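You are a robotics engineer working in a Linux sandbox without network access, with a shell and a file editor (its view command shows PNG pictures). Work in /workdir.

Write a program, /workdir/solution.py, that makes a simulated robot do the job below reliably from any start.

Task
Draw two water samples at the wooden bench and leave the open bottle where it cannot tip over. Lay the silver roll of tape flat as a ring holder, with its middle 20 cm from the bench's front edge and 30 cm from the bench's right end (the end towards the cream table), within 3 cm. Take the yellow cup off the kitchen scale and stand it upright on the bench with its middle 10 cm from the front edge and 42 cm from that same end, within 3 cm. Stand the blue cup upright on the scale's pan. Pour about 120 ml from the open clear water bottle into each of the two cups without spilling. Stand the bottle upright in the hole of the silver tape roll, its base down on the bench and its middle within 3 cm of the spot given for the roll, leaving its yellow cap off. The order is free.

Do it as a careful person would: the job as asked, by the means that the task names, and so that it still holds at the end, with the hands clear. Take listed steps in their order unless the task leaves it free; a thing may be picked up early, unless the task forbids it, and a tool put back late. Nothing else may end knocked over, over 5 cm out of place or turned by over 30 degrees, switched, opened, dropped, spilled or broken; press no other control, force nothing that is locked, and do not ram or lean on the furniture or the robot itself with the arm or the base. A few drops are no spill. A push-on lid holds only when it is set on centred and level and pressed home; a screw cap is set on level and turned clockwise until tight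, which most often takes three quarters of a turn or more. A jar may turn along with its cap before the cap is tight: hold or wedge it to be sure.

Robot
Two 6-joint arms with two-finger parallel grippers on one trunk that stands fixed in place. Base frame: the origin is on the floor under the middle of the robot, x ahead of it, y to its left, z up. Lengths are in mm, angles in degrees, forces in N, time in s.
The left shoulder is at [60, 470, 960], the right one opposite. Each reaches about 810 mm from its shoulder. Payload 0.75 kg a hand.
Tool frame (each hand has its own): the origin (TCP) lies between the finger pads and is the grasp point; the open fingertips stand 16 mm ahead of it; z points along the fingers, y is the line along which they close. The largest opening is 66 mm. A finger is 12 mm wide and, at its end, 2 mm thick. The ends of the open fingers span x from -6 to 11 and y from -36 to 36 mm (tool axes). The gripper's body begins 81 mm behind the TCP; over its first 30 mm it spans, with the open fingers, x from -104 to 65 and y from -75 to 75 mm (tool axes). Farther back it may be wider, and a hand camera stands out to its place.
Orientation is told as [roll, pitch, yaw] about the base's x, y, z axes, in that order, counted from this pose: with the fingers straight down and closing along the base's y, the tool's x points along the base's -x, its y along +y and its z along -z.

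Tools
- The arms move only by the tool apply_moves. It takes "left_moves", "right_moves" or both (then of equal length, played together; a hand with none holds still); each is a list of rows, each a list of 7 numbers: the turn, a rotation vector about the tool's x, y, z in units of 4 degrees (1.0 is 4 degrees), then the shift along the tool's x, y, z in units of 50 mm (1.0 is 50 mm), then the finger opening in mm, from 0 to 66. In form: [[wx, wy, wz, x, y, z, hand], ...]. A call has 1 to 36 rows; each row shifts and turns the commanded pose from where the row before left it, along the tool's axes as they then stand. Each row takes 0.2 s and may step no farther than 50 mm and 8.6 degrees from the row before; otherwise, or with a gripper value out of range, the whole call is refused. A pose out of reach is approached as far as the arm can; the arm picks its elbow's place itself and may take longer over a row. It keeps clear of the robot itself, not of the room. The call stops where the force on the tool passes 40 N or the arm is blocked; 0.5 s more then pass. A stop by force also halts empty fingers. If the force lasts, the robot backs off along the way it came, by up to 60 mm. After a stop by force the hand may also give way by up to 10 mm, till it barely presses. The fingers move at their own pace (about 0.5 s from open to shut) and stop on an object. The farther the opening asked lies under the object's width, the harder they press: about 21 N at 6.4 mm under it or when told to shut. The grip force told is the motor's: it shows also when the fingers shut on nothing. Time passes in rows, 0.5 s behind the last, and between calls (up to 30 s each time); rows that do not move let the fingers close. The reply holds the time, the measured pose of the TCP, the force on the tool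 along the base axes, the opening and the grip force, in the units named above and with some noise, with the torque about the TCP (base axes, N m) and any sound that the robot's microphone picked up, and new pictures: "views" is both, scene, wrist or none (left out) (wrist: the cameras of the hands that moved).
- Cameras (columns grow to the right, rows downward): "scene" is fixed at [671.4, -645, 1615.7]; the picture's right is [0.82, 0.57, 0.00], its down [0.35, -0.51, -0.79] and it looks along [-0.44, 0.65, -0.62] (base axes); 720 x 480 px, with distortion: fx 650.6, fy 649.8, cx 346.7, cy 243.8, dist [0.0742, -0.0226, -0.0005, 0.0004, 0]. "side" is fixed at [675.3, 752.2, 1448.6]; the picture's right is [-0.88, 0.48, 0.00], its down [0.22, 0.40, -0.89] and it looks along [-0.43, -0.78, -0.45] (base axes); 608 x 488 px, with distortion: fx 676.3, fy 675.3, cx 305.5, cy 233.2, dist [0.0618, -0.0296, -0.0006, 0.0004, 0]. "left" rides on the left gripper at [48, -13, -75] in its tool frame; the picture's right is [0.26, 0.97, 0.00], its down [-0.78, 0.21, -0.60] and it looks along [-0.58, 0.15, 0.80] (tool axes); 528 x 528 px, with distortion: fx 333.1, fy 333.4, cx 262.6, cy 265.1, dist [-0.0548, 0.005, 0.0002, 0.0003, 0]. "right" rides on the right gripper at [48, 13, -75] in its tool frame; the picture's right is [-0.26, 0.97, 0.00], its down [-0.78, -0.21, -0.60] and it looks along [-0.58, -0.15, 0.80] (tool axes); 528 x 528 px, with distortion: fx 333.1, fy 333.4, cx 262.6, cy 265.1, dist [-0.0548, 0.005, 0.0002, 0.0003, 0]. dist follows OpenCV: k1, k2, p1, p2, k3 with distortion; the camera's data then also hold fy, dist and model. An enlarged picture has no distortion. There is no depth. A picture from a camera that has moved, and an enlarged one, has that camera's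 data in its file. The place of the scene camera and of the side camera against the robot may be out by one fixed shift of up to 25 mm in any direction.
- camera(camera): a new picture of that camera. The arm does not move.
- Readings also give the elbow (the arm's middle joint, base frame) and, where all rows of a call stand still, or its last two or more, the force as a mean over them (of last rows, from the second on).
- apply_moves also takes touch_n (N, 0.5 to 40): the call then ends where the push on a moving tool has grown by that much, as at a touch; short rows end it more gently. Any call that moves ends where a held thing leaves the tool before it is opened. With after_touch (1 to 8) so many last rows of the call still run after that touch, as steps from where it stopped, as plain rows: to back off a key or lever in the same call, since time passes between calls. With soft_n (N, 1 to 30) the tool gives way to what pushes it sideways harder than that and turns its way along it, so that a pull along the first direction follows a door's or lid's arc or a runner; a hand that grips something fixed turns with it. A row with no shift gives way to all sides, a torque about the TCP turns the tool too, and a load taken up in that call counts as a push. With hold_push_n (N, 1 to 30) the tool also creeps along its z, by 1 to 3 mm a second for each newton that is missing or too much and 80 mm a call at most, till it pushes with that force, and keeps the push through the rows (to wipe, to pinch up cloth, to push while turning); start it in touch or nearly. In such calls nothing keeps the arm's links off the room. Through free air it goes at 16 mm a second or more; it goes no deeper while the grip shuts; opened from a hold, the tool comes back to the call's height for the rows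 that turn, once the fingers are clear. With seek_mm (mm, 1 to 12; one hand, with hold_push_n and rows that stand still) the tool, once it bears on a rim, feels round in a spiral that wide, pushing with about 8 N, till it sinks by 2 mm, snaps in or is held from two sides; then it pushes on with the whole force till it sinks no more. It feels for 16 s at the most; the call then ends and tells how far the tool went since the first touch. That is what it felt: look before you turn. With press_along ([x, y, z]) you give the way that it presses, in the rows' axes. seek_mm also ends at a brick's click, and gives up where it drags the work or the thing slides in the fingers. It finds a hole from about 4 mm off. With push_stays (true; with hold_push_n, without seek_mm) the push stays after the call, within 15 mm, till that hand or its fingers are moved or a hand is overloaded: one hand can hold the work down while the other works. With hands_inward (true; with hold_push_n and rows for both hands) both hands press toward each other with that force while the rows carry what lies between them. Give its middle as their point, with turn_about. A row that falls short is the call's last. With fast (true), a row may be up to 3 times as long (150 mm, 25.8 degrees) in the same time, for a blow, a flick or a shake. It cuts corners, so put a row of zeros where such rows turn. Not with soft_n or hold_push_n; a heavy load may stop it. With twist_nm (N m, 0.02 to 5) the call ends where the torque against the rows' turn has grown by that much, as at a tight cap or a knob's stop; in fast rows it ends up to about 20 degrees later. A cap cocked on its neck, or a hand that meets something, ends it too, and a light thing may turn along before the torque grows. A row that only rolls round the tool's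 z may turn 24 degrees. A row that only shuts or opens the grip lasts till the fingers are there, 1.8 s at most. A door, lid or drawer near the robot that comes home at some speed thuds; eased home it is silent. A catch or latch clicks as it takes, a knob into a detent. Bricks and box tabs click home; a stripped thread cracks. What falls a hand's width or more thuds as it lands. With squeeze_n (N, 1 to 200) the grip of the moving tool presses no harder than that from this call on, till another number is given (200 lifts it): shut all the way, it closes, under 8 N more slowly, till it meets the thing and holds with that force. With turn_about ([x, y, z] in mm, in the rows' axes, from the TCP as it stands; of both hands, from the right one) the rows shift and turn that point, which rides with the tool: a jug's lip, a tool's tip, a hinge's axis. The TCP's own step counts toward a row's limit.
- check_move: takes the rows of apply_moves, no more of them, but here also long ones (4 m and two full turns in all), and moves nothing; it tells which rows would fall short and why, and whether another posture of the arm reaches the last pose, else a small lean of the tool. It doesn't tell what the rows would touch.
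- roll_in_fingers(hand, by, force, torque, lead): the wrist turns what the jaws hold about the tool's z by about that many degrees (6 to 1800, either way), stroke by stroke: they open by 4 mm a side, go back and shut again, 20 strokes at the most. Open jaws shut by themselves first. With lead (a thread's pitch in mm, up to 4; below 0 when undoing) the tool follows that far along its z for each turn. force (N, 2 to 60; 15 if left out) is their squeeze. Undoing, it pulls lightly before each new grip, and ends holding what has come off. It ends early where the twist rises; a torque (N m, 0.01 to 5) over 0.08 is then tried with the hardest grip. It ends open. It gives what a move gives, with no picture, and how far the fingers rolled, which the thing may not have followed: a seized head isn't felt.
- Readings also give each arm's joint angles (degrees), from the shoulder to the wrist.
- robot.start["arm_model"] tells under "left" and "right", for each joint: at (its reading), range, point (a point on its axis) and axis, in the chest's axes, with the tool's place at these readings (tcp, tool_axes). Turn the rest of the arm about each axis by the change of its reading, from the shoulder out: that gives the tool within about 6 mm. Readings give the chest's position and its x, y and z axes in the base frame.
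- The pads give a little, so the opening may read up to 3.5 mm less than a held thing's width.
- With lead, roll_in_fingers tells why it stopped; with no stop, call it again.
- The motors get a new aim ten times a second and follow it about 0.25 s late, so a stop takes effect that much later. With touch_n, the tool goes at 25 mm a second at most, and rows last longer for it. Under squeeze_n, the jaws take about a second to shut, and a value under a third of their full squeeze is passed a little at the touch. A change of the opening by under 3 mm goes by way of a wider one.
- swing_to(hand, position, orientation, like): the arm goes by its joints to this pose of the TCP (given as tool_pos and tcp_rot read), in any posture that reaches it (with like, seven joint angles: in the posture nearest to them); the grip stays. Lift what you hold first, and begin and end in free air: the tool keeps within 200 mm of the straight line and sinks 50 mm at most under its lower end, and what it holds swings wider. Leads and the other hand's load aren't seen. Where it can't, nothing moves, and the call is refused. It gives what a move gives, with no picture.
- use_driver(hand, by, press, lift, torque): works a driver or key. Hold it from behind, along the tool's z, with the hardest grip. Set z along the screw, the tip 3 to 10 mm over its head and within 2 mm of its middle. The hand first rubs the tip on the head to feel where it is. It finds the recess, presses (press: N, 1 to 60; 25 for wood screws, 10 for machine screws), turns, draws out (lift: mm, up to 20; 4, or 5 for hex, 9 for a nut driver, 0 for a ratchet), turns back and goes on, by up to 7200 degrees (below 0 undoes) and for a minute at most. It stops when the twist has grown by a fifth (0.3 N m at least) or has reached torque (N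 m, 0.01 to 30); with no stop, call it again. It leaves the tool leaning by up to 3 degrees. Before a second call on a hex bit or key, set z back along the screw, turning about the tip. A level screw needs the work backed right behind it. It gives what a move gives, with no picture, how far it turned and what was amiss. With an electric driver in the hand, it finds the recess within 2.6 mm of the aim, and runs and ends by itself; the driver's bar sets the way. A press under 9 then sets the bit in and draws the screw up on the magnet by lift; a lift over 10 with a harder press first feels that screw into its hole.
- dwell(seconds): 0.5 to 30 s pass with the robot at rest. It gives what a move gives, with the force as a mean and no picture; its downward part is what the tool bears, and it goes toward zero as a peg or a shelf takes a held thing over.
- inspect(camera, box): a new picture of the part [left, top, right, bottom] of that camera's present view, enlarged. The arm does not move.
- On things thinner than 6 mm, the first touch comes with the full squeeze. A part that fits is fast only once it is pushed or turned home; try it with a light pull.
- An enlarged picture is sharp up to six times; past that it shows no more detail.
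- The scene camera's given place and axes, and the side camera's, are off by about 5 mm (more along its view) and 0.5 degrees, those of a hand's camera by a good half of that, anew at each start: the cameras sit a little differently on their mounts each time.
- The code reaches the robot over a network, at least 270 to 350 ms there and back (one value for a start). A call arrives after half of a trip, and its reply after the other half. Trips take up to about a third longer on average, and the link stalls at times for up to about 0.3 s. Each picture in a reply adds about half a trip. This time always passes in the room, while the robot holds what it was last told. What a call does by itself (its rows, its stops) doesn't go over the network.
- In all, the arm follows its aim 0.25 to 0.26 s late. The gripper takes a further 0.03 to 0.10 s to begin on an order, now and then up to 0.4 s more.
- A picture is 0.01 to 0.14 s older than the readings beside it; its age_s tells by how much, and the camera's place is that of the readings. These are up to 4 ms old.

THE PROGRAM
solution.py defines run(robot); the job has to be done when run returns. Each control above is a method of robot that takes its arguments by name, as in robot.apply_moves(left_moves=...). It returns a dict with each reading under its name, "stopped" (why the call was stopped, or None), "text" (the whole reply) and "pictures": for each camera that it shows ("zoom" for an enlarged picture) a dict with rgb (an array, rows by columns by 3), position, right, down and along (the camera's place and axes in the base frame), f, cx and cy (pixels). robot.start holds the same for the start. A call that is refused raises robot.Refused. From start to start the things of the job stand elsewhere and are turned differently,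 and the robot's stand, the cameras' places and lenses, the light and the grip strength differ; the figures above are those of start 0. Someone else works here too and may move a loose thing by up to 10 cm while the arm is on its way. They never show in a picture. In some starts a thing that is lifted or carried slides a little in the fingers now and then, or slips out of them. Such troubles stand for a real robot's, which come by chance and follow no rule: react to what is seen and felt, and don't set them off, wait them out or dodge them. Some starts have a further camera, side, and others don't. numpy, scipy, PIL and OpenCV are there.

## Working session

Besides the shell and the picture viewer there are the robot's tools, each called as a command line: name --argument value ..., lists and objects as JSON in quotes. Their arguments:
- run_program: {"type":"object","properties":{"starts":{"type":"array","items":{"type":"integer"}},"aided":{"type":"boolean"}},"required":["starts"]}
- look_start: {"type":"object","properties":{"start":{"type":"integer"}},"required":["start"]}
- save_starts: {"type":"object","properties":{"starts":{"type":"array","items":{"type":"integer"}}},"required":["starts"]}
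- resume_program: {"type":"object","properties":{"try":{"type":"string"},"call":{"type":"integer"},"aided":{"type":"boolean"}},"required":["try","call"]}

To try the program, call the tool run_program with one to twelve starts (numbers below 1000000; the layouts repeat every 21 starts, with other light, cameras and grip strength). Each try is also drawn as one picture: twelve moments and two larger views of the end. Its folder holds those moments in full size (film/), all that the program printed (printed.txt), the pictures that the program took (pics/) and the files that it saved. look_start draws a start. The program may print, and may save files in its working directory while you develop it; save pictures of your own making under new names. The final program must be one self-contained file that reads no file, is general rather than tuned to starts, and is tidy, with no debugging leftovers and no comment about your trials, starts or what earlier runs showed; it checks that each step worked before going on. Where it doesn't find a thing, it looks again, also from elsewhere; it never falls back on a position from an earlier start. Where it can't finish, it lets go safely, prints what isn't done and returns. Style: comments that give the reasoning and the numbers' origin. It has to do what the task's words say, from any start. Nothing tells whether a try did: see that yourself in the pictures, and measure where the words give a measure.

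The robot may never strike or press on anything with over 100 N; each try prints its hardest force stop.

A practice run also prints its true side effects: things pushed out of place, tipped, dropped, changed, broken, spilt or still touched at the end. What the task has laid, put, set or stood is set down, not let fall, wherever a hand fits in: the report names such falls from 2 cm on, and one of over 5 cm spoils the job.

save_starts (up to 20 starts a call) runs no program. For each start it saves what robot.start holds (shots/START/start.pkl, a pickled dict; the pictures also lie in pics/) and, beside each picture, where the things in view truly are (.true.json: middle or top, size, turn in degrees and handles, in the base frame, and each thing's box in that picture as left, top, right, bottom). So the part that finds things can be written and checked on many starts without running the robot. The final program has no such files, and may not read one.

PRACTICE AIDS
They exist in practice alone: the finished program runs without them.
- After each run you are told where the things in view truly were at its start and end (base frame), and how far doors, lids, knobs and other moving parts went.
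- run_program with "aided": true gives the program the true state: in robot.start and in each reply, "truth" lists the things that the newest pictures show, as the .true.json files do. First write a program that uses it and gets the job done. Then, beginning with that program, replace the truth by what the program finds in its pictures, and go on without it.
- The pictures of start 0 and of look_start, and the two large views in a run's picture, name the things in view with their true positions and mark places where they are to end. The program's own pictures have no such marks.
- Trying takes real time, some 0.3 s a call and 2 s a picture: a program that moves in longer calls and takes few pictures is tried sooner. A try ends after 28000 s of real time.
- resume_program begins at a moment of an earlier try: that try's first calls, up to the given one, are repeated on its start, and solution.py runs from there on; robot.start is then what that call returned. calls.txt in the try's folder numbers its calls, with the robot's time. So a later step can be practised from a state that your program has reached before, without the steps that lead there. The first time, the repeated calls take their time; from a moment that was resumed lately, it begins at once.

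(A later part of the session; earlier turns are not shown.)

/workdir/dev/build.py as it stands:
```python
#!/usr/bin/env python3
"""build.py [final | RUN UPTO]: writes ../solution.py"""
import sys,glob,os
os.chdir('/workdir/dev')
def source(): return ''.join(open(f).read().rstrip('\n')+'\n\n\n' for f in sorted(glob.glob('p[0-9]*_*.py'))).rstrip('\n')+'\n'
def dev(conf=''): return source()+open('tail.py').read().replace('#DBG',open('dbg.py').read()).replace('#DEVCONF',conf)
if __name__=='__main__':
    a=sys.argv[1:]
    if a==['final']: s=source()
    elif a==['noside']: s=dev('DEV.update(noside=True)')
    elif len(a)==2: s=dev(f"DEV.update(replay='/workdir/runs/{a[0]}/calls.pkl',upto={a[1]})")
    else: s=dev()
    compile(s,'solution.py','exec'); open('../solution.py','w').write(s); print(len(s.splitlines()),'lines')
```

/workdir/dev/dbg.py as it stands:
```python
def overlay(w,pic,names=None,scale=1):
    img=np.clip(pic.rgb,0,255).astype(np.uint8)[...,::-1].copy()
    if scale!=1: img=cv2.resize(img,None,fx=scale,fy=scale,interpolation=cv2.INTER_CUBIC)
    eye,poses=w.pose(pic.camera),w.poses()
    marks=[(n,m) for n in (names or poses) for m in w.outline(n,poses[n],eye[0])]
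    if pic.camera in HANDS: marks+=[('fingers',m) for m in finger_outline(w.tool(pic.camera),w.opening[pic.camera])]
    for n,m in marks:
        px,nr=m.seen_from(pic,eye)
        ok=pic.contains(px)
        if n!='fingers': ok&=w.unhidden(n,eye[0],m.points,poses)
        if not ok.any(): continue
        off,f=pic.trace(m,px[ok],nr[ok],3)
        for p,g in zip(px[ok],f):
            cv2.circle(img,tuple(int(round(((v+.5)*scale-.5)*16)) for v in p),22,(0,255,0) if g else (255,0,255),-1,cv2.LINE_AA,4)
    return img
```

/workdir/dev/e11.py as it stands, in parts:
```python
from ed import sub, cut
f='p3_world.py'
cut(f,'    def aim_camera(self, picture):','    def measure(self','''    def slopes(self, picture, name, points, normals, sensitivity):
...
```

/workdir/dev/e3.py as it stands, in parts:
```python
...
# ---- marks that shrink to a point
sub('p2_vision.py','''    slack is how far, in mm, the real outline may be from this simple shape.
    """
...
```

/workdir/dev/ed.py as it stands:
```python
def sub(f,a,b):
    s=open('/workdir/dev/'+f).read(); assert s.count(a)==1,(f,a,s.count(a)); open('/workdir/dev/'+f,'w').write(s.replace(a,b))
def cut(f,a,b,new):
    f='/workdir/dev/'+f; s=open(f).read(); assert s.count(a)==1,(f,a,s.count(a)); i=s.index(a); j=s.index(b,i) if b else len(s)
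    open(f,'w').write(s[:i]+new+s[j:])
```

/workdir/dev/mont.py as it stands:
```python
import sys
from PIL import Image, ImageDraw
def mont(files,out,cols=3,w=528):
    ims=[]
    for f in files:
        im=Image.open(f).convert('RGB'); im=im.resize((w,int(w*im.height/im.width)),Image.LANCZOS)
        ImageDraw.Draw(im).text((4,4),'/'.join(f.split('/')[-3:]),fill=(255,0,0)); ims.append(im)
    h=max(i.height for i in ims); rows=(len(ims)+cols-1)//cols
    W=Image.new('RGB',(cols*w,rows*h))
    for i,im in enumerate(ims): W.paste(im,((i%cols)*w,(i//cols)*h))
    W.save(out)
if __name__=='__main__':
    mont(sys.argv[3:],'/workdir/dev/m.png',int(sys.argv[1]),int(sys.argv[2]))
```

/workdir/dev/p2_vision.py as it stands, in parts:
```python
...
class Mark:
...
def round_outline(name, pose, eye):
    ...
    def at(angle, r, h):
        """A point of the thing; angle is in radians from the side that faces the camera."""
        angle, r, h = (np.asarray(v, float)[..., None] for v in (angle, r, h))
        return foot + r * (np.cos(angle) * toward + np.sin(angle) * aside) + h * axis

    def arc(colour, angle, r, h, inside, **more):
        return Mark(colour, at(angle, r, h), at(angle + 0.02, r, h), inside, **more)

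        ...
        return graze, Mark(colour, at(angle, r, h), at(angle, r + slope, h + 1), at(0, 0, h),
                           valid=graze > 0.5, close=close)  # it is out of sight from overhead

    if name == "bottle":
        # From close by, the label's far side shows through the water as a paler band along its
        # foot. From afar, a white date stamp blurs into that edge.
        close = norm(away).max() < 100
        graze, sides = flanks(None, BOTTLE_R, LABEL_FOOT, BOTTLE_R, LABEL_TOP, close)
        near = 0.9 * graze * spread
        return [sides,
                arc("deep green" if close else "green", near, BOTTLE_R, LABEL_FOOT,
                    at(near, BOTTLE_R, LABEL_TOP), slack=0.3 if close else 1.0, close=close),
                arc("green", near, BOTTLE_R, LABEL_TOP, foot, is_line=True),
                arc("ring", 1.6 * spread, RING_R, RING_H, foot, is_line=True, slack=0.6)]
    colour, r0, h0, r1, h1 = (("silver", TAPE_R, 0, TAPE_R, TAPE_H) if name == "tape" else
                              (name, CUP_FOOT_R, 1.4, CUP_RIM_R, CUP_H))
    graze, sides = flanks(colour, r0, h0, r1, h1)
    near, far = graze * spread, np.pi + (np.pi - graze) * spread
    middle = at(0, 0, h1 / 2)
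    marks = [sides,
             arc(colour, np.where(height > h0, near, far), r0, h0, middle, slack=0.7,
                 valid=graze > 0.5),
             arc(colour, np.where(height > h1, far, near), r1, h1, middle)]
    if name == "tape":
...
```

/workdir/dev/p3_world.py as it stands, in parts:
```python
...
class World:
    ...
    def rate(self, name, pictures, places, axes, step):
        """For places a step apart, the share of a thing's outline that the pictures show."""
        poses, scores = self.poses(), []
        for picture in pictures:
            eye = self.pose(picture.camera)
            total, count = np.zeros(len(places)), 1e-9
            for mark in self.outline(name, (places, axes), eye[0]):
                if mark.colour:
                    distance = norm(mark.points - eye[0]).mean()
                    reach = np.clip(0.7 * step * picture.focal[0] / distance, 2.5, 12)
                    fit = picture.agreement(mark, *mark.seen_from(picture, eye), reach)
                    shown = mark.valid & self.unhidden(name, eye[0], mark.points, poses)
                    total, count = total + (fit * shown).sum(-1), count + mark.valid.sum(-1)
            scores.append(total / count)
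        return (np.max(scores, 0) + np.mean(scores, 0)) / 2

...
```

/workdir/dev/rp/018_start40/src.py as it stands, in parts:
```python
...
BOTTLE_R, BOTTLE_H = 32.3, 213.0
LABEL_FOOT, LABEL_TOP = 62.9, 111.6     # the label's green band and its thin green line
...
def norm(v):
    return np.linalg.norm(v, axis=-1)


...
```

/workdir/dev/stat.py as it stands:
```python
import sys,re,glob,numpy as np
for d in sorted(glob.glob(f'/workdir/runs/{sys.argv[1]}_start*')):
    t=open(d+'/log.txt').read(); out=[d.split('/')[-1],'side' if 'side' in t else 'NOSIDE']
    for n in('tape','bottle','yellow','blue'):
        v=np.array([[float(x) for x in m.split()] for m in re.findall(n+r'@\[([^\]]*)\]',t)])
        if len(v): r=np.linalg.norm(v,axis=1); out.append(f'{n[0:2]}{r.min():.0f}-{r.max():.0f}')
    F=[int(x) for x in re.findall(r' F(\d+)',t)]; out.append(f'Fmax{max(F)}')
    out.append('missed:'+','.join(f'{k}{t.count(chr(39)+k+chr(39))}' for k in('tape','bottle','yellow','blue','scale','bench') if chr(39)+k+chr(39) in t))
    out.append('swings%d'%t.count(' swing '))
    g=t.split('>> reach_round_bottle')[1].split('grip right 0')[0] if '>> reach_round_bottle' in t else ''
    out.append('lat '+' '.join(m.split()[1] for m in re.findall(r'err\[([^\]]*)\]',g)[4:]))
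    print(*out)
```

run_program --starts '[54,55,66]' --aided true

```text
start 54: the program ran to its end; ended at 528 s after 235 calls; force stops 0; side effects: none; picture: runs/023_start54/film.png
truly, at the start (base frame, mm): duct tape middle [379.0, -174.0, 924.0], turned -107.0 degrees; side bench top top [573.0, 300.0, 900.0], turned -90.0 degrees; plastic cup middle [448.0, 120.0, 968.0], turned -90.0 degrees; plastic cup middle [290.0, 90.0, 950.0], turned -90.0 degrees; kitchen scale pan top [468.0, 120.0, 918.0], turned -90.0 degrees; full water bottle middle [514.0, -19.0, 1006.0], turned 160.0 degrees; force gauge power button middle [313.0, 441.0, 942.0], slid to -0.0 (shut 0.0, open 2.0); force gauge anvil middle [406.0, 423.0, 961.0], slid to -0.0 (shut 0.0, open 12.0); force gauge zero button middle [317.0, 391.0, 942.0], slid to -0.0 (shut 0.0, open 2.0); force gauge middle [370.0, 420.0, 924.0], turned -86.0 degrees; rechargeable cell middle [371.0, 245.0, 905.0], turned -86.0 degrees; rechargeable cell middle [416.0, 245.0, 905.0], turned -97.0 degrees; bolt middle [540.0, 360.0, 909.0], turned -80.0 degrees; lid middle [300.0, 200.0, 906.0], turned -90.0 degrees; microfibre cloth middle [391.0, 749.0, 903.0]; nut middle [540.0, 295.0, 904.0], turned -30.0 degrees
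truly, at the end (base frame, mm): duct tape middle [449.0, -150.0, 924.0], turned -106.0 degrees; side bench top top [573.0, 300.0, 900.0], turned -90.0 degrees; plastic cup middle [350.0, -30.0, 950.0], turned -103.0 degrees; plastic cup middle [470.0, 117.0, 968.0], turned -68.0 degrees; kitchen scale pan top [468.0, 120.0, 918.0], turned -90.0 degrees; full water bottle middle [448.0, -152.0, 1006.0], turned 170.0 degrees; force gauge anvil middle [406.0, 423.0, 961.0], slid to -0.0 (shut 0.0, open 12.0); force gauge zero button middle [317.0, 391.0, 942.0], slid to -0.0 (shut 0.0, open 2.0); force gauge middle [370.0, 420.0, 924.0], turned -86.0 degrees; rechargeable cell middle [371.0, 245.0, 905.0], turned -86.0 degrees; rechargeable cell middle [416.0, 245.0, 905.0], turned -97.0 degrees; bolt middle [540.0, 360.0, 909.0], turned -80.0 degrees; lid middle [300.0, 200.0, 906.0], turned -90.0 degrees; nut middle [540.0, 295.0, 904.0], turned -30.0 degrees; bolt middle [585.0, 340.0, 909.0], turned 20.0 degrees; nut middle [585.0, 275.0, 904.0], turned 70.0 degrees
truly, parts that move: force gauge power button slides from 0 (shut) to 2 (open) mm: -0 at the start, -0 to -0 on the way, -0 at the end; force gauge anvil slides from 0 (shut) to 12 (open) mm: -0 at the start, -0 to -0 on the way, -0 at the end; force gauge zero button slides from 0 (shut) to 2 (open) mm: -0 at the start, -0 to -0 on the way, -0 at the end; kitchen scale tare button slides from 0 (shut) to 2 (open) mm: -0 at the start, -0 to -0 on the way, -0 at the end; right side bench drawer slides from 0 (shut) to 415 (open) mm: 0 at the start, 0 to 0 on the way, 0 at the end; spray bottle trigger turns from 0 (shut) to 20 (open) degrees: -0 at the start, -0 to -0 on the way, -0 at the end; cell charger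 back contact spring slides from 0 (shut) to 5 (open) mm: -0 at the start, -0 to -0 on the way, -0 at the end; cell charger front contact spring slides from 0 (shut) to 5 (open) mm: -0 at the start, -0 to -0 on the way, -0 at the end
The yellow cup holds 119 ml.
The blue cup holds 123 ml.
The job is done.

start 55: the program ran to its end; ended at 538 s after 245 calls; force stops 0; side effects: none; picture: runs/023_start55/film.png
truly, at the start (base frame, mm): duct tape middle [330.0, -192.0, 924.0], turned -151.0 degrees; side bench top top [573.0, 250.0, 900.0], turned -90.0 degrees; plastic cup middle [448.0, 70.0, 968.0], turned -90.0 degrees; plastic cup middle [287.0, 30.0, 950.0], turned 4.0 degrees; kitchen scale pan top [468.0, 70.0, 918.0], turned -90.0 degrees; full water bottle middle [501.0, -71.0, 1006.0], turned -82.0 degrees; force gauge power button middle [313.0, 391.0, 942.0], slid to -0.0 (shut 0.0, open 2.0); force gauge anvil middle [406.0, 373.0, 961.0], slid to -0.0 (shut 0.0, open 12.0); force gauge zero button middle [317.0, 341.0, 942.0], slid to -0.0 (shut 0.0, open 2.0); force gauge middle [370.0, 370.0, 924.0], turned -86.0 degrees; microfibre cloth middle [391.0, 699.0, 903.0]; bolt middle [540.0, 310.0, 909.0], turned -80.0 degrees; rechargeable cell middle [371.0, 195.0, 905.0], turned -86.0 degrees; rechargeable cell middle [416.0, 195.0, 905.0], turned -97.0 degrees; sponge middle [620.0, 409.0, 916.0]; lid middle [300.0, 150.0, 906.0], turned -90.0 degrees
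truly, at the end (base frame, mm): duct tape middle [448.0, -202.0, 924.0], turned -161.0 degrees; side bench top top [573.0, 250.0, 900.0], turned -90.0 degrees; plastic cup middle [349.0, -79.0, 950.0], turned -92.0 degrees; plastic cup middle [470.0, 69.0, 968.0], turned 30.0 degrees; kitchen scale pan top [468.0, 70.0, 918.0], turned -90.0 degrees; full water bottle middle [446.0, -200.0, 1006.0], turned -78.0 degrees; force gauge power button middle [313.0, 391.0, 942.0], slid to -0.0 (shut 0.0, open 2.0); force gauge anvil middle [406.0, 373.0, 961.0], slid to -0.0 (shut 0.0, open 12.0); force gauge zero button middle [317.0, 341.0, 942.0], slid to -0.0 (shut 0.0, open 2.0); force gauge middle [370.0, 370.0, 924.0], turned -86.0 degrees; microfibre cloth middle [391.0, 699.0, 903.0]; bolt middle [540.0, 310.0, 909.0], turned -80.0 degrees; rechargeable cell middle [371.0, 195.0, 905.0], turned -86.0 degrees; rechargeable cell middle [416.0, 195.0, 905.0], turned -97.0 degrees; sponge middle [620.0, 409.0, 916.0]; lid middle [300.0, 150.0, 906.0], turned -90.0 degrees
truly, parts that move: force gauge power button slides from 0 (shut) to 2 (open) mm: -0 at the start, -0 to -0 on the way, -0 at the end; force gauge anvil slides from 0 (shut) to 12 (open) mm: -0 at the start, -0 to -0 on the way, -0 at the end; force gauge zero button slides from 0 (shut) to 2 (open) mm: -0 at the start, -0 to -0 on the way, -0 at the end; kitchen scale tare button slides from 0 (shut) to 2 (open) mm: -0 at the start, -0 to -0 on the way, -0 at the end; right side bench drawer slides from 0 (shut) to 415 (open) mm: 0 at the start, 0 to 0 on the way, 0 at the end; cell charger front contact spring slides from 0 (shut) to 5 (open) mm: -0 at the start, -0 to -0 on the way, -0 at the end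; cell charger back contact spring slides from 0 (shut) to 5 (open) mm: -0 at the start, -0 to -0 on the way, -0 at the end; spray bottle trigger turns from 0 (shut) to 20 (open) degrees: -0 at the start, -0 to -0 on the way, -0 at the end
The yellow cup holds 124 ml.
The blue cup holds 118 ml.
The job is done.

start 66: the program ran to its end; ended at 546 s after 240 calls; force stops 0; side effects: none; picture: runs/023_start66/film.png
truly, at the start (base frame, mm): duct tape middle [323.0, -190.0, 924.0], turned -28.0 degrees; side bench top top [573.0, 250.0, 900.0], turned -90.0 degrees; plastic cup middle [448.0, 70.0, 968.0], turned -90.0 degrees; plastic cup middle [290.0, 40.0, 950.0], turned -90.0 degrees; full water bottle middle [493.0, -69.0, 1006.0], turned -71.0 degrees; force gauge power button middle [313.0, 391.0, 942.0], slid to -0.0 (shut 0.0, open 2.0); force gauge anvil middle [406.0, 373.0, 961.0], slid to -0.0 (shut 0.0, open 12.0); force gauge zero button middle [317.0, 341.0, 942.0], slid to -0.0 (shut 0.0, open 2.0); force gauge middle [370.0, 370.0, 924.0], turned -86.0 degrees; microfibre cloth middle [391.0, 699.0, 903.0]; bolt middle [540.0, 310.0, 909.0], turned -80.0 degrees; rechargeable cell middle [371.0, 195.0, 905.0], turned -86.0 degrees; rechargeable cell middle [416.0, 195.0, 905.0], turned -97.0 degrees; lid middle [300.0, 150.0, 906.0], turned -90.0 degrees; sponge middle [620.0, 409.0, 916.0]; nut middle [540.0, 245.0, 904.0], turned -30.0 degrees
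truly, at the end (base frame, mm): duct tape middle [449.0, -202.0, 924.0], turned -27.0 degrees; side bench top top [573.0, 250.0, 900.0], turned -90.0 degrees; plastic cup middle [350.0, -82.0, 950.0], turned -100.0 degrees; plastic cup middle [469.0, 67.0, 968.0], turned -69.0 degrees; kitchen scale pan top [468.0, 70.0, 918.0], turned -90.0 degrees; full water bottle middle [447.0, -203.0, 1006.0], turned -71.0 degrees; force gauge power button middle [313.0, 391.0, 942.0], slid to -0.0 (shut 0.0, open 2.0); force gauge anvil middle [406.0, 373.0, 961.0], slid to -0.0 (shut 0.0, open 12.0); force gauge zero button middle [317.0, 341.0, 942.0], slid to -0.0 (shut 0.0, open 2.0); force gauge middle [370.0, 370.0, 924.0], turned -86.0 degrees; microfibre cloth middle [391.0, 699.0, 903.0]; rechargeable cell middle [371.0, 195.0, 905.0], turned -86.0 degrees; bolt middle [540.0, 310.0, 909.0], turned -80.0 degrees; rechargeable cell middle [416.0, 195.0, 905.0], turned -97.0 degrees; lid middle [300.0, 150.0, 906.0], turned -90.0 degrees; sponge middle [620.0, 409.0, 916.0]
truly, parts that move: force gauge power button slides from 0 (shut) to 2 (open) mm: -0 at the start, -0 to -0 on the way, -0 at the end; force gauge anvil slides from 0 (shut) to 12 (open) mm: -0 at the start, -0 to -0 on the way, -0 at the end; force gauge zero button slides from 0 (shut) to 2 (open) mm: -0 at the start, -0 to -0 on the way, -0 at the end; kitchen scale tare button slides from 0 (shut) to 2 (open) mm: -0 at the start, -0 to -0 on the way, -0 at the end; right side bench drawer slides from 0 (shut) to 415 (open) mm: 0 at the start, 0 to 0 on the way, 0 at the end; spray bottle trigger turns from 0 (shut) to 20 (open) degrees: -0 at the start, -0 to -0 on the way, -0 at the end; cell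 charger front contact spring slides from 0 (shut) to 5 (open) mm: -0 at the start, -0 to -0 on the way, -0 at the end; cell charger back contact spring slides from 0 (shut) to 5 (open) mm: -0 at the start, -0 to -0 on the way, -0 at the end
Going back a step: the roll is not where it was.
The yellow cup holds 120 ml.
The blue cup holds 114 ml.
The job is done.
```

```bash
cd /workdir/dev; python3 stat.py 023; for s in 54 55 66; do echo == $s; grep -E "REALIGNED|BAD|MISSED|MISHAP|STOPPED|seat|check right \[[^]]*(left|scene)" ../runs/023_start$s/log.txt | cut -c1-170; tail -3 ../runs/023_start$s/log.txt | cut -c1-200; done
```

```text
023_start54 NOSIDE ta58-58 bo100-103 ye98-98 bl98-98 Fmax27 missed:bottle1 swings7 lat -0.4 -0.1 -0.9 0.5 -0.7
023_start55 NOSIDE ta59-61 bo99-105 ye103-109 bl99-99 Fmax30 missed: swings7 lat -1.1 -1.3 1.2 1.1 -0.7 -0.5 -1.4 0. 1.2
023_start66 NOSIDE ta59-59 bo96-105 ye99-99 bl98-98 Fmax28 missed: swings7 lat 1.8 -0.5 -0.3 1.1
== 54
 26    76s   seat tape 12 12 12 13 12 12 12 12 12 12 of 12 UNSEATED
 29    83s   seat tape 12 12 12 13 14 12 12 12 11 12 of 14 UNSEATED
 63   159s   seat bottle 50 50 50 49 27 40 49 50 49 50 of 62 
 63   159s   check right [scene] bo43/56  
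 67   166s   seat bottle 49 49 49 47 26 48 49 49 49 49 of 62 
 67   166s   check right [left,scene] bo78/97  
 71   176s   seat bottle 48 48 49 30 30 48 48 48 48 48 of 61 
 71   176s   check right [left,scene] bo53/100 -> bo51/99  
102   231s   seat bottle 50 52 50 48 28 50 51 50 50 51 of 62 
102   231s   check right [left,scene] bo85/100  
109   244s   seat bottle 49 49 50 48 25 49 49 49 50 49 of 62 
109   244s   check right [left,scene] bo74/93  
118   268s   fit [left,scene] seen blue,scale MISSED ['bottle']  
125   284s   seat yellow 44 44 37 18 20 44 44 45 33 44 of 44 
128   293s   seat yellow 42 40 42 21 23 43 42 44 42 42 of 45 
150   341s   seat blue 48 48 49 27 27 49 49 48 47 49 of 54 
153   351s   seat blue 48 48 48 34 28 50 48 50 47 49 of 54 
169   387s   seat bottle 48 49 47 47 27 47 50 49 46 48 of 62 
169   387s   check right [scene] bo45/54  
173   397s   seat bottle 47 46 47 47 20 46 47 47 47 47 of 61 
173   397s   check right [left,scene] bo67/83  
179   410s   seat bottle 47 47 47 30 30 48 47 47 47 47 of 58 
179   410s   check right [left,scene] bo55/101 -> bo52/101  
214   469s   seat bottle 50 51 49 32 28 48 51 51 47 50 of 62 
214   469s   check right [left,scene] bo85/105  
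219   479s   seat bottle 47 47 44 32 27 46 46 48 46 47 of 62 
219   479s   check right [left,scene] bo81/107  
235   527s END cpu 127 tape[ 455.  -149.5  900. ] yellow[355.2 -29.1 900. ] blue[473.  118.8 918. ] bottle[ 454.  -151.6  900. ] scale[454.1 121.3 900. ] bench[ 258.2 -449.1  900. ]
235   527s left mount [ 0.1 -2.5  1.5 -0.  -0.1  0. ] off [-0.9 -0.  -0.3  1.7  0.5 -0.3] give [ 0.   0.1 -0.2  0.  -0.2 -0. ] base [ 1.4  0.7 -0.7 -0.1  0.1  0. ]
235   527s right mount [ 2.4  1.5 -2.2 -0.1  0.4  0. ] off [ 1.9  0.1  0.2 -3.6 -3.4  2.2] give [ 0.  -0.1  0.2  0.5  0.4  0. ] base [-1.  -1.1  2.2  0.   0.1  0. ]
== 55
 25    76s   seat tape 12 12 13 13 27 12 13 13 13 11 of 12 UNSEATED
 28    84s   seat tape 28 27 27 26 25 27 27 28 27 27 of 31 
 28    84s   check right [scene] ta35/38  
 66   165s   seat bottle 49 50 39 31 30 37 48 45 28 47 of 59 
 66   165s   check right [scene] bo16/16  
 70   172s   seat bottle 46 49 49 33 22 51 49 47 38 51 of 56 
 70   172s   check right [left,scene] bo41/52  
 75   183s   seat bottle 47 46 48 36 31 48 45 43 47 47 of 55 
 75   183s   check right [left,scene] bo33/68 -> bo35/71  
111   243s   seat bottle 51 50 46 29 17 51 38 45 38 51 of 56 
111   243s   check right [left,scene] bo56/63  
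121   261s   seat bottle 49 51 46 32 32 46 46 45 51 49 of 55 
121   261s   check right [left,scene] bo57/62  
140   301s   seat yellow 27 12 28 27 13 20 28 32 15 32 of 36 
143   312s   seat yellow 35 29 35 14 13 34 35 35 34 35 of 37 
167   361s   seat blue 31 34 30 8 13 30 30 32 29 27 of 38 
170   371s   seat blue 32 32 25 14 15 30 31 33 23 32 of 37 
186   405s   seat bottle 48 50 40 35 31 42 44 44 50 48 of 60 
186   405s   check right [scene] bo16/17  
190   414s   seat bottle 48 52 42 33 33 45 43 45 51 52 of 53 
190   414s   check right [left,scene] bo34/38  
195   426s   seat bottle 54 50 53 34 18 54 42 53 38 52 of 55 
195   426s   check right [left,scene] bo52/80 -> bo50/76  
224   479s   seat bottle 54 52 57 34 22 51 53 47 53 54 of 55 
224   479s   check right [left,scene] bo64/66  
229   489s   seat bottle 55 53 57 34 22 50 55 48 54 55 of 56 
229   489s   check right [left,scene] bo58/65  
245   537s END cpu 125 tape[ 450.1 -201.   900. ] yellow[351.4 -77.9 900. ] blue[471.6  69.2 918. ] bottle[ 446.9 -199.5  900. ] scale[452.5  70.3 900. ] bench[ 251.2 -497.2  900. ]
245   537s left mount [-1.1  2.5  0.  -0.2 -0.1 -0. ] off [-0.2 -0.1 -0.   0.7 -0.3  0.6] give [ 0.   0.2 -0.2 -0.1 -0.4  0. ] base [ 0.2  0.8 -0.7 -0.  -0.   0. ]
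245   537s right mount [ 4.9 -0.9 -5.7 -0.  -0.  -0. ] off [ 0.   0.5 -0.6 -0.   0.2  1.5] give [ 0.  -0.2  0.5  0.3  0.2  0. ] base [ 0.3 -1.2  1.3 -0.   0.   0. ]
== 66
 19    65s MISHAP right the roll is not where it was
 31    89s   seat tape 14 14 14 13 13 13 14 14 14 14 of 16 UNSEATED
 34    97s   seat tape 10 10 10 6 3 10 10 9 10 10 of 11 UNSEATED
 67   172s   seat bottle 44 49 39 37 29 27 45 44 26 49 of 56 
 67   172s   check right [scene] bo16/18  
 71   179s   seat bottle 52 51 45 36 33 51 52 52 39 51 of 57 
 71   179s   check right [left,scene] bo38/44  
 76   191s   seat bottle 51 50 42 36 33 52 49 50 51 51 of 59 
 76   191s   check right [left,scene] bo47/81 -> bo47/81  
111   251s   seat bottle 54 56 55 46 36 57 52 54 55 54 of 57 
111   251s   check right [left,scene] bo55/69  
117   262s   seat bottle 54 53 51 37 22 57 52 52 54 54 of 58 
117   262s   check right [left,scene] bo55/65  
134   302s   seat yellow 33 31 4 16 14 33 29 33 28 33 of 33 
137   311s   seat yellow 33 30 31 13 13 33 32 33 32 33 of 33 
160   360s   seat blue 31 33 32 10 7 34 34 32 34 32 of 37 
163   370s   seat blue 37 35 36 14 18 28 35 40 33 37 of 40 
179   405s   seat bottle 52 54 39 36 31 43 54 52 53 52 of 60 
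179   405s   check right [scene] bo16/19  
183   416s   seat bottle 55 55 55 36 24 55 54 55 41 55 of 58 
183   416s   check right [left,scene] bo38/52  
187   426s   seat bottle 53 52 39 36 31 53 53 53 54 53 of 60 
187   426s   check right [left,scene] bo34/54 -> bo35/71  
215   480s   seat bottle 52 54 38 37 23 51 53 53 39 52 of 60 
215   480s   check right [left,scene] bo55/68  
224   497s   seat bottle 54 54 38 37 32 52 55 47 39 53 of 60 
224   497s   check right [left,scene] bo57/69  
240   546s END cpu 128 tape[ 448.4 -204.4  900. ] yellow[350.1 -83.4 900. ] blue[469.3  64.5 918. ] bottle[ 445.8 -205.4  900. ] scale[451.4  67.3 900. ] bench[ 246.7 -500.4  900. ]
240   546s left mount [-2.2  2.1  0.5  0.1 -0.2 -0.1] off [ 0.1  0.1 -0.6  0.9 -0.1  2.8] give [ 0.   0.1 -0.2  0.  -0.4  0. ] base [-0.2  1.4 -1.1 -0.   0.1 -0. ]
240   546s right mount [-3.3  1.9  2.5  0.1 -0.1 -0. ] off [-0.6 -0.1  0.2  1.2  0.5 -2.7] give [ 0.  -0.1  0.4 -0.6  0.1  0. ] base [ 1.9 -1.1  1.6 -0.  -0.  -0. ]
```

```bash
cd /workdir/dev; ls ../runs/023_start55/ov | sed -n '28,48p' | tr '\n' ' '; python3 mont.py 3 520 ../runs/023_start55/ov/07[2-5]_*.jpg ../runs/023_start54/ov/06[9]_*.jpg ../runs/023_start54/ov/07[01]_*.jpg
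```

```text
065_scene.jpg 066_right.jpg 068_scene.jpg 069_left.jpg 070_right.jpg 073_scene.jpg 074_left.jpg 075_right.jpg 078_left.jpg 079_right.jpg 080_left.jpg 082_left.jpg 083_right.jpg 084_left.jpg 086_left.jpg 087_right.jpg 088_left.jpg 090_left.jpg 091_right.jpg 092_left.jpg 094_left.jpg 
```

View /workdir/dev/m.png

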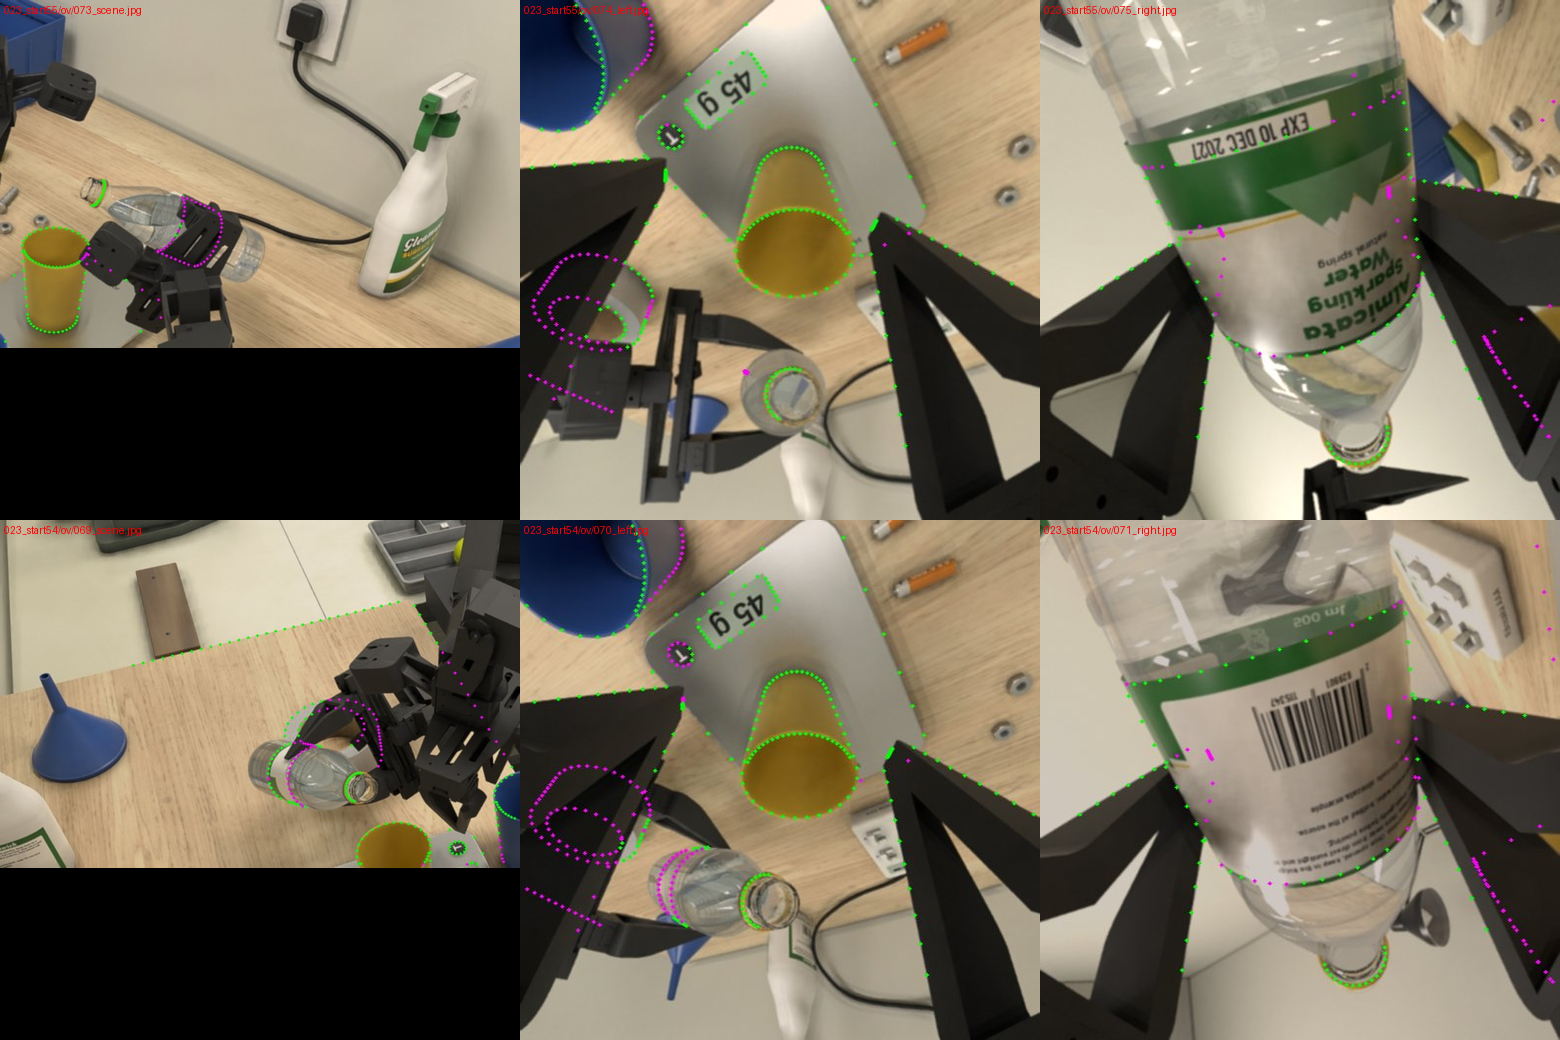

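```bash
cd /workdir/dev; export OMP_NUM_THREADS=1 OPENBLAS_NUM_THREADS=1; cat > /tmp/e.py <<'EOF'
import sys; sys.path.insert(0,'/workdir/dev')
from ed import sub, cut
sub('p2_vision.py','''        near = 0.9 * graze * spread
        return [sides,
                arc("deep green" if close else "green", near, BOTTLE_R, LABEL_FOOT,
                    at(near, BOTTLE_R, LABEL_TOP), slack=0.3 if close else 1.0, close=close),
                arc("green", near, BOTTLE_R, LABEL_TOP, foot, is_line=True),
''','''        near = 0.9 * graze * spread
        side_on = norm(away) - BOTTLE_R > 0.4 * abs(height - LABEL_TOP)  # end-on, the label fades
        return [sides,
                arc("deep green" if close else "green", near, BOTTLE_R, LABEL_FOOT,
                    at(near, BOTTLE_R, LABEL_TOP), slack=0.3 if close else 1.0, valid=side_on,
                    close=close),
                arc("green", near, BOTTLE_R, LABEL_TOP, foot, is_line=True, valid=side_on),
''')
sub('p3_world.py','total, count = np.zeros(len(places)), 1e-9','total, count = np.zeros(len(places)), 0')
sub('p3_world.py','scores.append(total / count)','scores.append(total / np.maximum(count, 30))    # a few points prove little')
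EOF
python3 /tmp/e.py; cat batch.py; time python3 batch.py "023_*"; for s in 54 55 66; do grep -E "REALIGNED|BAD|MISSED|MISHAP|STOPPED|check right \[[^]]*(left|scene)" rp/023_start$s/log.txt | cut -c1-120; done
```

```text
#!/usr/bin/env python3
"""batch.py PATTERN...: lenient replays, one line each"""
import sys,glob,re,os,io,contextlib,lreplay
from multiprocessing import Pool
def one(name):
    with contextlib.redirect_stdout(io.StringIO()) as o: g=lreplay.replay(name,draw=bool(os.environ.get('DRAW')))
    t=open(f'/workdir/dev/rp/{name}/log.txt').read(); R=g['REC']
    ev=[f'{l.split()[0]}:{k}' + (''.join(re.findall(r"'(\w\w)",l)) if k=='MISSED' else '') for l in t.splitlines() for k in('MISSED','BAD','REALIGNED','UNSEATED','MISHAP','DIVERGES','Traceback') if k in l]
    return f'{name} {R.n}/{len(R.old)-1} '+' '.join(ev)+' '+re.search(r'END cpu (\d+)',t).group(0)
if __name__=='__main__':
    ds=[d.split('/')[-1] for p in sys.argv[1:] for d in sorted(glob.glob('/workdir/runs/'+p))]
    with Pool(2,maxtasksperchild=1) as p:
        for l in p.imap(one,ds): print(l,flush=True)
023_start54 235/235 26:UNSEATED 29:UNSEATED 118:MISSEDbo END cpu 109
023_start55 245/245 25:UNSEATED END cpu 104
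023_start66 240/240 19:MISHAP 31:UNSEATED 34:UNSEATED END cpu 106
 63   159s   check right [scene] bo43/56  
 67   166s   check right [left,scene] bo78/97  
 71   176s   check right [left,scene] bo53/69  
102   231s   check right [left,scene] bo85/100  
109   244s   check right [left,scene] bo74/93  
118   268s   fit [left,scene] seen blue,scale MISSED ['bottle']  
169   387s   check right [scene] bo45/54  
173   397s   check right [left,scene] bo67/83  
179   410s   check right [left,scene] bo55/71  
214   469s   check right [left,scene] bo86/106  
219   479s   check right [left,scene] bo82/107  
 28    84s   check right [scene] ta35/38  
 66   165s   check right [scene] bo16/16  
 70   172s   check right [left,scene] bo41/52  
 75   183s   check right [left,scene] bo33/36  
111   243s   check right [left,scene] bo55/63  
121   261s   check right [left,scene] bo57/62  
186   405s   check right [scene] bo16/16  
190   414s   check right [left,scene] bo34/38  
195   426s   check right [left,scene] bo52/53  
224   479s   check right [left,scene] bo64/66  
229   489s   check right [left,scene] bo58/65  
 19    65s MISHAP right the roll is not where it was
 67   172s   check right [scene] bo16/18  
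 71   179s   check right [left,scene] bo38/44  
 76   191s   check right [left,scene] bo47/49  
111   251s   check right [left,scene] bo55/69  
117   262s   check right [left,scene] bo55/66  
179   405s   check right [scene] bo16/19  
183   416s   check right [left,scene] bo38/52  
187   426s   check right [left,scene] bo34/38  
215   480s   check right [left,scene] bo55/68  
224   497s   check right [left,scene] bo57/69  
real	3m37.102s
user	5m19.220s
sys	0m2.981s
```

```bash
cd /workdir/dev; python3 build.py noside
```

```text
2142 lines
```

run_program --starts '[400,401,402,403,404,405,406,407,408,409,410,411]'

```text
start 400: the program ran to its end; ended at 535 s after 238 calls; force stops 0; side effects: none; picture: runs/024_start400/film.png
truly, at the start (base frame, mm): duct tape middle [362.0, -178.0, 924.0], turned 93.0 degrees; side bench top top [623.0, 300.0, 900.0], turned -90.0 degrees; plastic cup middle [498.0, 120.0, 968.0], turned -90.0 degrees; plastic cup middle [340.0, 90.0, 950.0], turned -90.0 degrees; kitchen scale pan top [518.0, 120.0, 918.0], turned -90.0 degrees; full water bottle middle [546.0, -25.0, 1006.0], turned -165.0 degrees; force gauge power button middle [363.0, 441.0, 942.0], slid to -0.0 (shut 0.0, open 2.0); force gauge zero button middle [367.0, 391.0, 942.0], slid to -0.0 (shut 0.0, open 2.0); force gauge anvil middle [456.0, 423.0, 961.0], slid to -0.0 (shut 0.0, open 12.0); force gauge middle [420.0, 420.0, 924.0], turned -86.0 degrees; rechargeable cell middle [421.0, 245.0, 905.0], turned -86.0 degrees; lid middle [350.0, 200.0, 906.0], turned -90.0 degrees; rechargeable cell middle [466.0, 245.0, 905.0], turned -97.0 degrees; bolt middle [590.0, 360.0, 909.0], turned -80.0 degrees; microfibre cloth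 middle [441.0, 749.0, 903.0]; nut middle [590.0, 295.0, 904.0], turned -30.0 degrees
truly, at the end (base frame, mm): duct tape middle [501.0, -147.0, 924.0], turned 74.0 degrees; side bench top top [623.0, 300.0, 900.0], turned -90.0 degrees; plastic cup middle [396.0, -27.0, 950.0], turned -99.0 degrees; plastic cup middle [519.0, 117.0, 968.0], turned -64.0 degrees; kitchen scale pan top [518.0, 120.0, 918.0], turned -90.0 degrees; full water bottle middle [499.0, -146.0, 1006.0], turned -158.0 degrees; force gauge power button middle [363.0, 441.0, 942.0], slid to -0.0 (shut 0.0, open 2.0); force gauge zero button middle [367.0, 391.0, 942.0], slid to -0.0 (shut 0.0, open 2.0); force gauge anvil middle [456.0, 423.0, 961.0], slid to -0.0 (shut 0.0, open 12.0); force gauge middle [420.0, 420.0, 924.0], turned -86.0 degrees; rechargeable cell middle [421.0, 245.0, 905.0], turned -86.0 degrees; lid middle [350.0, 200.0, 906.0], turned -90.0 degrees; rechargeable cell middle [466.0, 245.0, 905.0], turned -97.0 degrees; bolt middle [590.0, 360.0, 909.0], turned -80.0 degrees; microfibre cloth middle [441.0, 749.0, 903.0]; nut middle [590.0, 295.0, 904.0], turned -30.0 degrees
truly, parts that move: force gauge power button slides from 0 (shut) to 2 (open) mm: -0 at the start, -0 to -0 on the way, -0 at the end; force gauge zero button slides from 0 (shut) to 2 (open) mm: -0 at the start, -0 to -0 on the way, -0 at the end; force gauge anvil slides from 0 (shut) to 12 (open) mm: -0 at the start, -0 to -0 on the way, -0 at the end; kitchen scale tare button slides from 0 (shut) to 2 (open) mm: -0 at the start, -0 to -0 on the way, -0 at the end; cell charger front contact spring slides from 0 (shut) to 5 (open) mm: -0 at the start, -0 to -0 on the way, -0 at the end; cell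 charger back contact spring slides from 0 (shut) to 5 (open) mm: -0 at the start, -0 to -0 on the way, -0 at the end; spray bottle trigger turns from 0 (shut) to 20 (open) degrees: -0 at the start, -0 to -0 on the way, -0 at the end
The yellow cup holds 128 ml.
The blue cup holds 117 ml.
The job is done.

start 401: the program ran to its end; ended at 505 s after 235 calls; force stops 0; side effects: none; picture: runs/024_start401/film.png
truly, at the start (base frame, mm): duct tape middle [371.0, -276.0, 924.0], turned -105.0 degrees; side bench top top [573.0, 200.0, 900.0], turned -90.0 degrees; plastic cup middle [448.0, 20.0, 968.0], turned -90.0 degrees; plastic cup middle [290.0, -10.0, 950.0], turned -90.0 degrees; full water bottle middle [515.0, -131.0, 1006.0], turned 85.0 degrees; force gauge power button middle [313.0, 341.0, 942.0], slid to -0.0 (shut 0.0, open 2.0); force gauge anvil middle [406.0, 323.0, 961.0], slid to -0.0 (shut 0.0, open 12.0); force gauge zero button middle [317.0, 291.0, 942.0], slid to -0.0 (shut 0.0, open 2.0); force gauge middle [370.0, 320.0, 924.0], turned -86.0 degrees; microfibre cloth middle [391.0, 649.0, 903.0]; bolt middle [540.0, 260.0, 909.0], turned -80.0 degrees; left side bench drawer middle [446.0, 529.0, 778.0], slid to 0.0 (shut 0.0, open 415.0); sponge middle [620.0, 359.0, 916.0]; rechargeable cell middle [371.0, 145.0, 905.0], turned -86.0 degrees; rechargeable cell middle [416.0, 145.0, 905.0], turned -97.0 degrees; bolt middle [585.0, 240.0, 909.0], turned 20.0 degrees
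truly, at the end (base frame, mm): duct tape middle [449.0, -250.0, 924.0], turned -106.0 degrees; side bench top top [573.0, 200.0, 900.0], turned -90.0 degrees; plastic cup middle [349.0, -131.0, 950.0], turned -110.0 degrees; plastic cup middle [470.0, 20.0, 968.0], turned -73.0 degrees; kitchen scale pan top [468.0, 20.0, 918.0], turned -90.0 degrees; full water bottle middle [448.0, -250.0, 1006.0], turned 94.0 degrees; force gauge power button middle [313.0, 341.0, 942.0], slid to -0.0 (shut 0.0, open 2.0); force gauge anvil middle [406.0, 323.0, 961.0], slid to -0.0 (shut 0.0, open 12.0); force gauge zero button middle [317.0, 291.0, 942.0], slid to -0.0 (shut 0.0, open 2.0); force gauge middle [370.0, 320.0, 924.0], turned -86.0 degrees; microfibre cloth middle [391.0, 649.0, 903.0]; bolt middle [540.0, 260.0, 909.0], turned -80.0 degrees; left side bench drawer middle [446.0, 529.0, 778.0], slid to 0.0 (shut 0.0, open 415.0); rechargeable cell middle [371.0, 145.0, 905.0], turned -86.0 degrees; sponge middle [620.0, 359.0, 916.0]; rechargeable cell middle [416.0, 145.0, 905.0], turned -97.0 degrees
truly, parts that move: force gauge power button slides from 0 (shut) to 2 (open) mm: -0 at the start, -0 to -0 on the way, -0 at the end; force gauge anvil slides from 0 (shut) to 12 (open) mm: -0 at the start, -0 to -0 on the way, -0 at the end; force gauge zero button slides from 0 (shut) to 2 (open) mm: -0 at the start, -0 to -0 on the way, -0 at the end; left side bench drawer slides from 0 (shut) to 415 (open) mm: 0 at the start, 0 to 0 on the way, 0 at the end; kitchen scale tare button slides from 0 (shut) to 2 (open) mm: -0 at the start, -0 to -0 on the way, -0 at the end; right side bench drawer slides from 0 (shut) to 415 (open) mm: 0 at the start, 0 to 0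 on the way, 0 at the end; cell charger front contact spring slides from 0 (shut) to 5 (open) mm: -0 at the start, -0 to -0 on the way, -0 at the end; cell charger back contact spring slides from 0 (shut) to 5 (open) mm: -0 at the start, -0 to -0 on the way, -0 at the end
The yellow cup holds 123 ml.
The blue cup holds 119 ml.
The job is done.

start 402: the program ran to its end; ended at 504 s after 230 calls; force stops 0; side effects: none; picture: runs/024_start402/film.png
truly, at the start (base frame, mm): duct tape middle [323.0, -190.0, 924.0], turned -28.0 degrees; side bench top top [573.0, 250.0, 900.0], turned -90.0 degrees; plastic cup middle [448.0, 70.0, 968.0], turned -90.0 degrees; plastic cup middle [290.0, 40.0, 950.0], turned -90.0 degrees; full water bottle middle [493.0, -69.0, 1006.0], turned -71.0 degrees; force gauge power button middle [313.0, 391.0, 942.0], slid to -0.0 (shut 0.0, open 2.0); force gauge anvil middle [406.0, 373.0, 961.0], slid to -0.0 (shut 0.0, open 12.0); force gauge zero button middle [317.0, 341.0, 942.0], slid to -0.0 (shut 0.0, open 2.0); force gauge middle [370.0, 370.0, 924.0], turned -86.0 degrees; microfibre cloth middle [391.0, 699.0, 903.0]; bolt middle [540.0, 310.0, 909.0], turned -80.0 degrees; rechargeable cell middle [371.0, 195.0, 905.0], turned -86.0 degrees; rechargeable cell middle [416.0, 195.0, 905.0], turned -97.0 degrees; lid middle [300.0, 150.0, 906.0], turned -90.0 degrees; sponge middle [620.0, 409.0, 916.0]; nut middle [540.0, 245.0, 904.0], turned -30.0 degrees
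truly, at the end (base frame, mm): duct tape middle [449.0, -201.0, 924.0], turned -38.0 degrees; side bench top top [573.0, 250.0, 900.0], turned -90.0 degrees; plastic cup middle [349.0, -79.0, 950.0], turned -89.0 degrees; plastic cup middle [470.0, 68.0, 968.0], turned -68.0 degrees; kitchen scale pan top [468.0, 70.0, 918.0], turned -90.0 degrees; full water bottle middle [447.0, -200.0, 1006.0], turned -73.0 degrees; force gauge power button middle [313.0, 391.0, 942.0], slid to -0.0 (shut 0.0, open 2.0); force gauge anvil middle [406.0, 373.0, 961.0], slid to -0.0 (shut 0.0, open 12.0); force gauge zero button middle [317.0, 341.0, 942.0], slid to -0.0 (shut 0.0, open 2.0); force gauge middle [370.0, 370.0, 924.0], turned -86.0 degrees; microfibre cloth middle [391.0, 699.0, 903.0]; bolt middle [540.0, 310.0, 909.0], turned -80.0 degrees; rechargeable cell middle [371.0, 195.0, 905.0], turned -86.0 degrees; rechargeable cell middle [416.0, 195.0, 905.0], turned -97.0 degrees; lid middle [300.0, 150.0, 906.0], turned -90.0 degrees; sponge middle [620.0, 409.0, 916.0]
truly, parts that move: force gauge power button slides from 0 (shut) to 2 (open) mm: -0 at the start, -0 to -0 on the way, -0 at the end; force gauge anvil slides from 0 (shut) to 12 (open) mm: -0 at the start, -0 to -0 on the way, -0 at the end; force gauge zero button slides from 0 (shut) to 2 (open) mm: -0 at the start, -0 to -0 on the way, -0 at the end; kitchen scale tare button slides from 0 (shut) to 2 (open) mm: -0 at the start, -0 to -0 on the way, -0 at the end; right side bench drawer slides from 0 (shut) to 415 (open) mm: 0 at the start, 0 to 0 on the way, 0 at the end; cell charger front contact spring slides from 0 (shut) to 5 (open) mm: -0 at the start, -0 to -0 on the way, -0 at the end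; cell charger back contact spring slides from 0 (shut) to 5 (open) mm: -0 at the start, -0 to -0 on the way, -0 at the end; spray bottle trigger turns from 0 (shut) to 20 (open) degrees: -0 at the start, -0 to -0 on the way, -0 at the end
The yellow cup holds 117 ml.
The blue cup holds 120 ml.
The job is done.

start 403: the program ran to its end; ended at 518 s after 231 calls; force stops 0; side effects: none; picture: runs/024_start403/film.png
truly, at the start (base frame, mm): duct tape middle [292.0, -217.0, 924.0], turned 94.0 degrees; side bench top top [573.0, 250.0, 900.0], turned -90.0 degrees; plastic cup middle [448.0, 70.0, 968.0], turned -90.0 degrees; plastic cup middle [290.0, 40.0, 950.0], turned -90.0 degrees; kitchen scale pan top [468.0, 70.0, 918.0], turned -90.0 degrees; full water bottle middle [496.0, -65.0, 1006.0], turned 173.0 degrees; force gauge power button middle [313.0, 391.0, 942.0], slid to -0.0 (shut 0.0, open 2.0); force gauge anvil middle [406.0, 373.0, 961.0], slid to -0.0 (shut 0.0, open 12.0); force gauge zero button middle [317.0, 341.0, 942.0], slid to -0.0 (shut 0.0, open 2.0); force gauge middle [370.0, 370.0, 924.0], turned -86.0 degrees; microfibre cloth middle [391.0, 699.0, 903.0]; bolt middle [540.0, 310.0, 909.0], turned -80.0 degrees; rechargeable cell middle [371.0, 195.0, 905.0], turned -86.0 degrees; rechargeable cell middle [416.0, 195.0, 905.0], turned -97.0 degrees; sponge middle [620.0, 409.0, 916.0]; lid middle [300.0, 150.0, 906.0], turned -90.0 degrees
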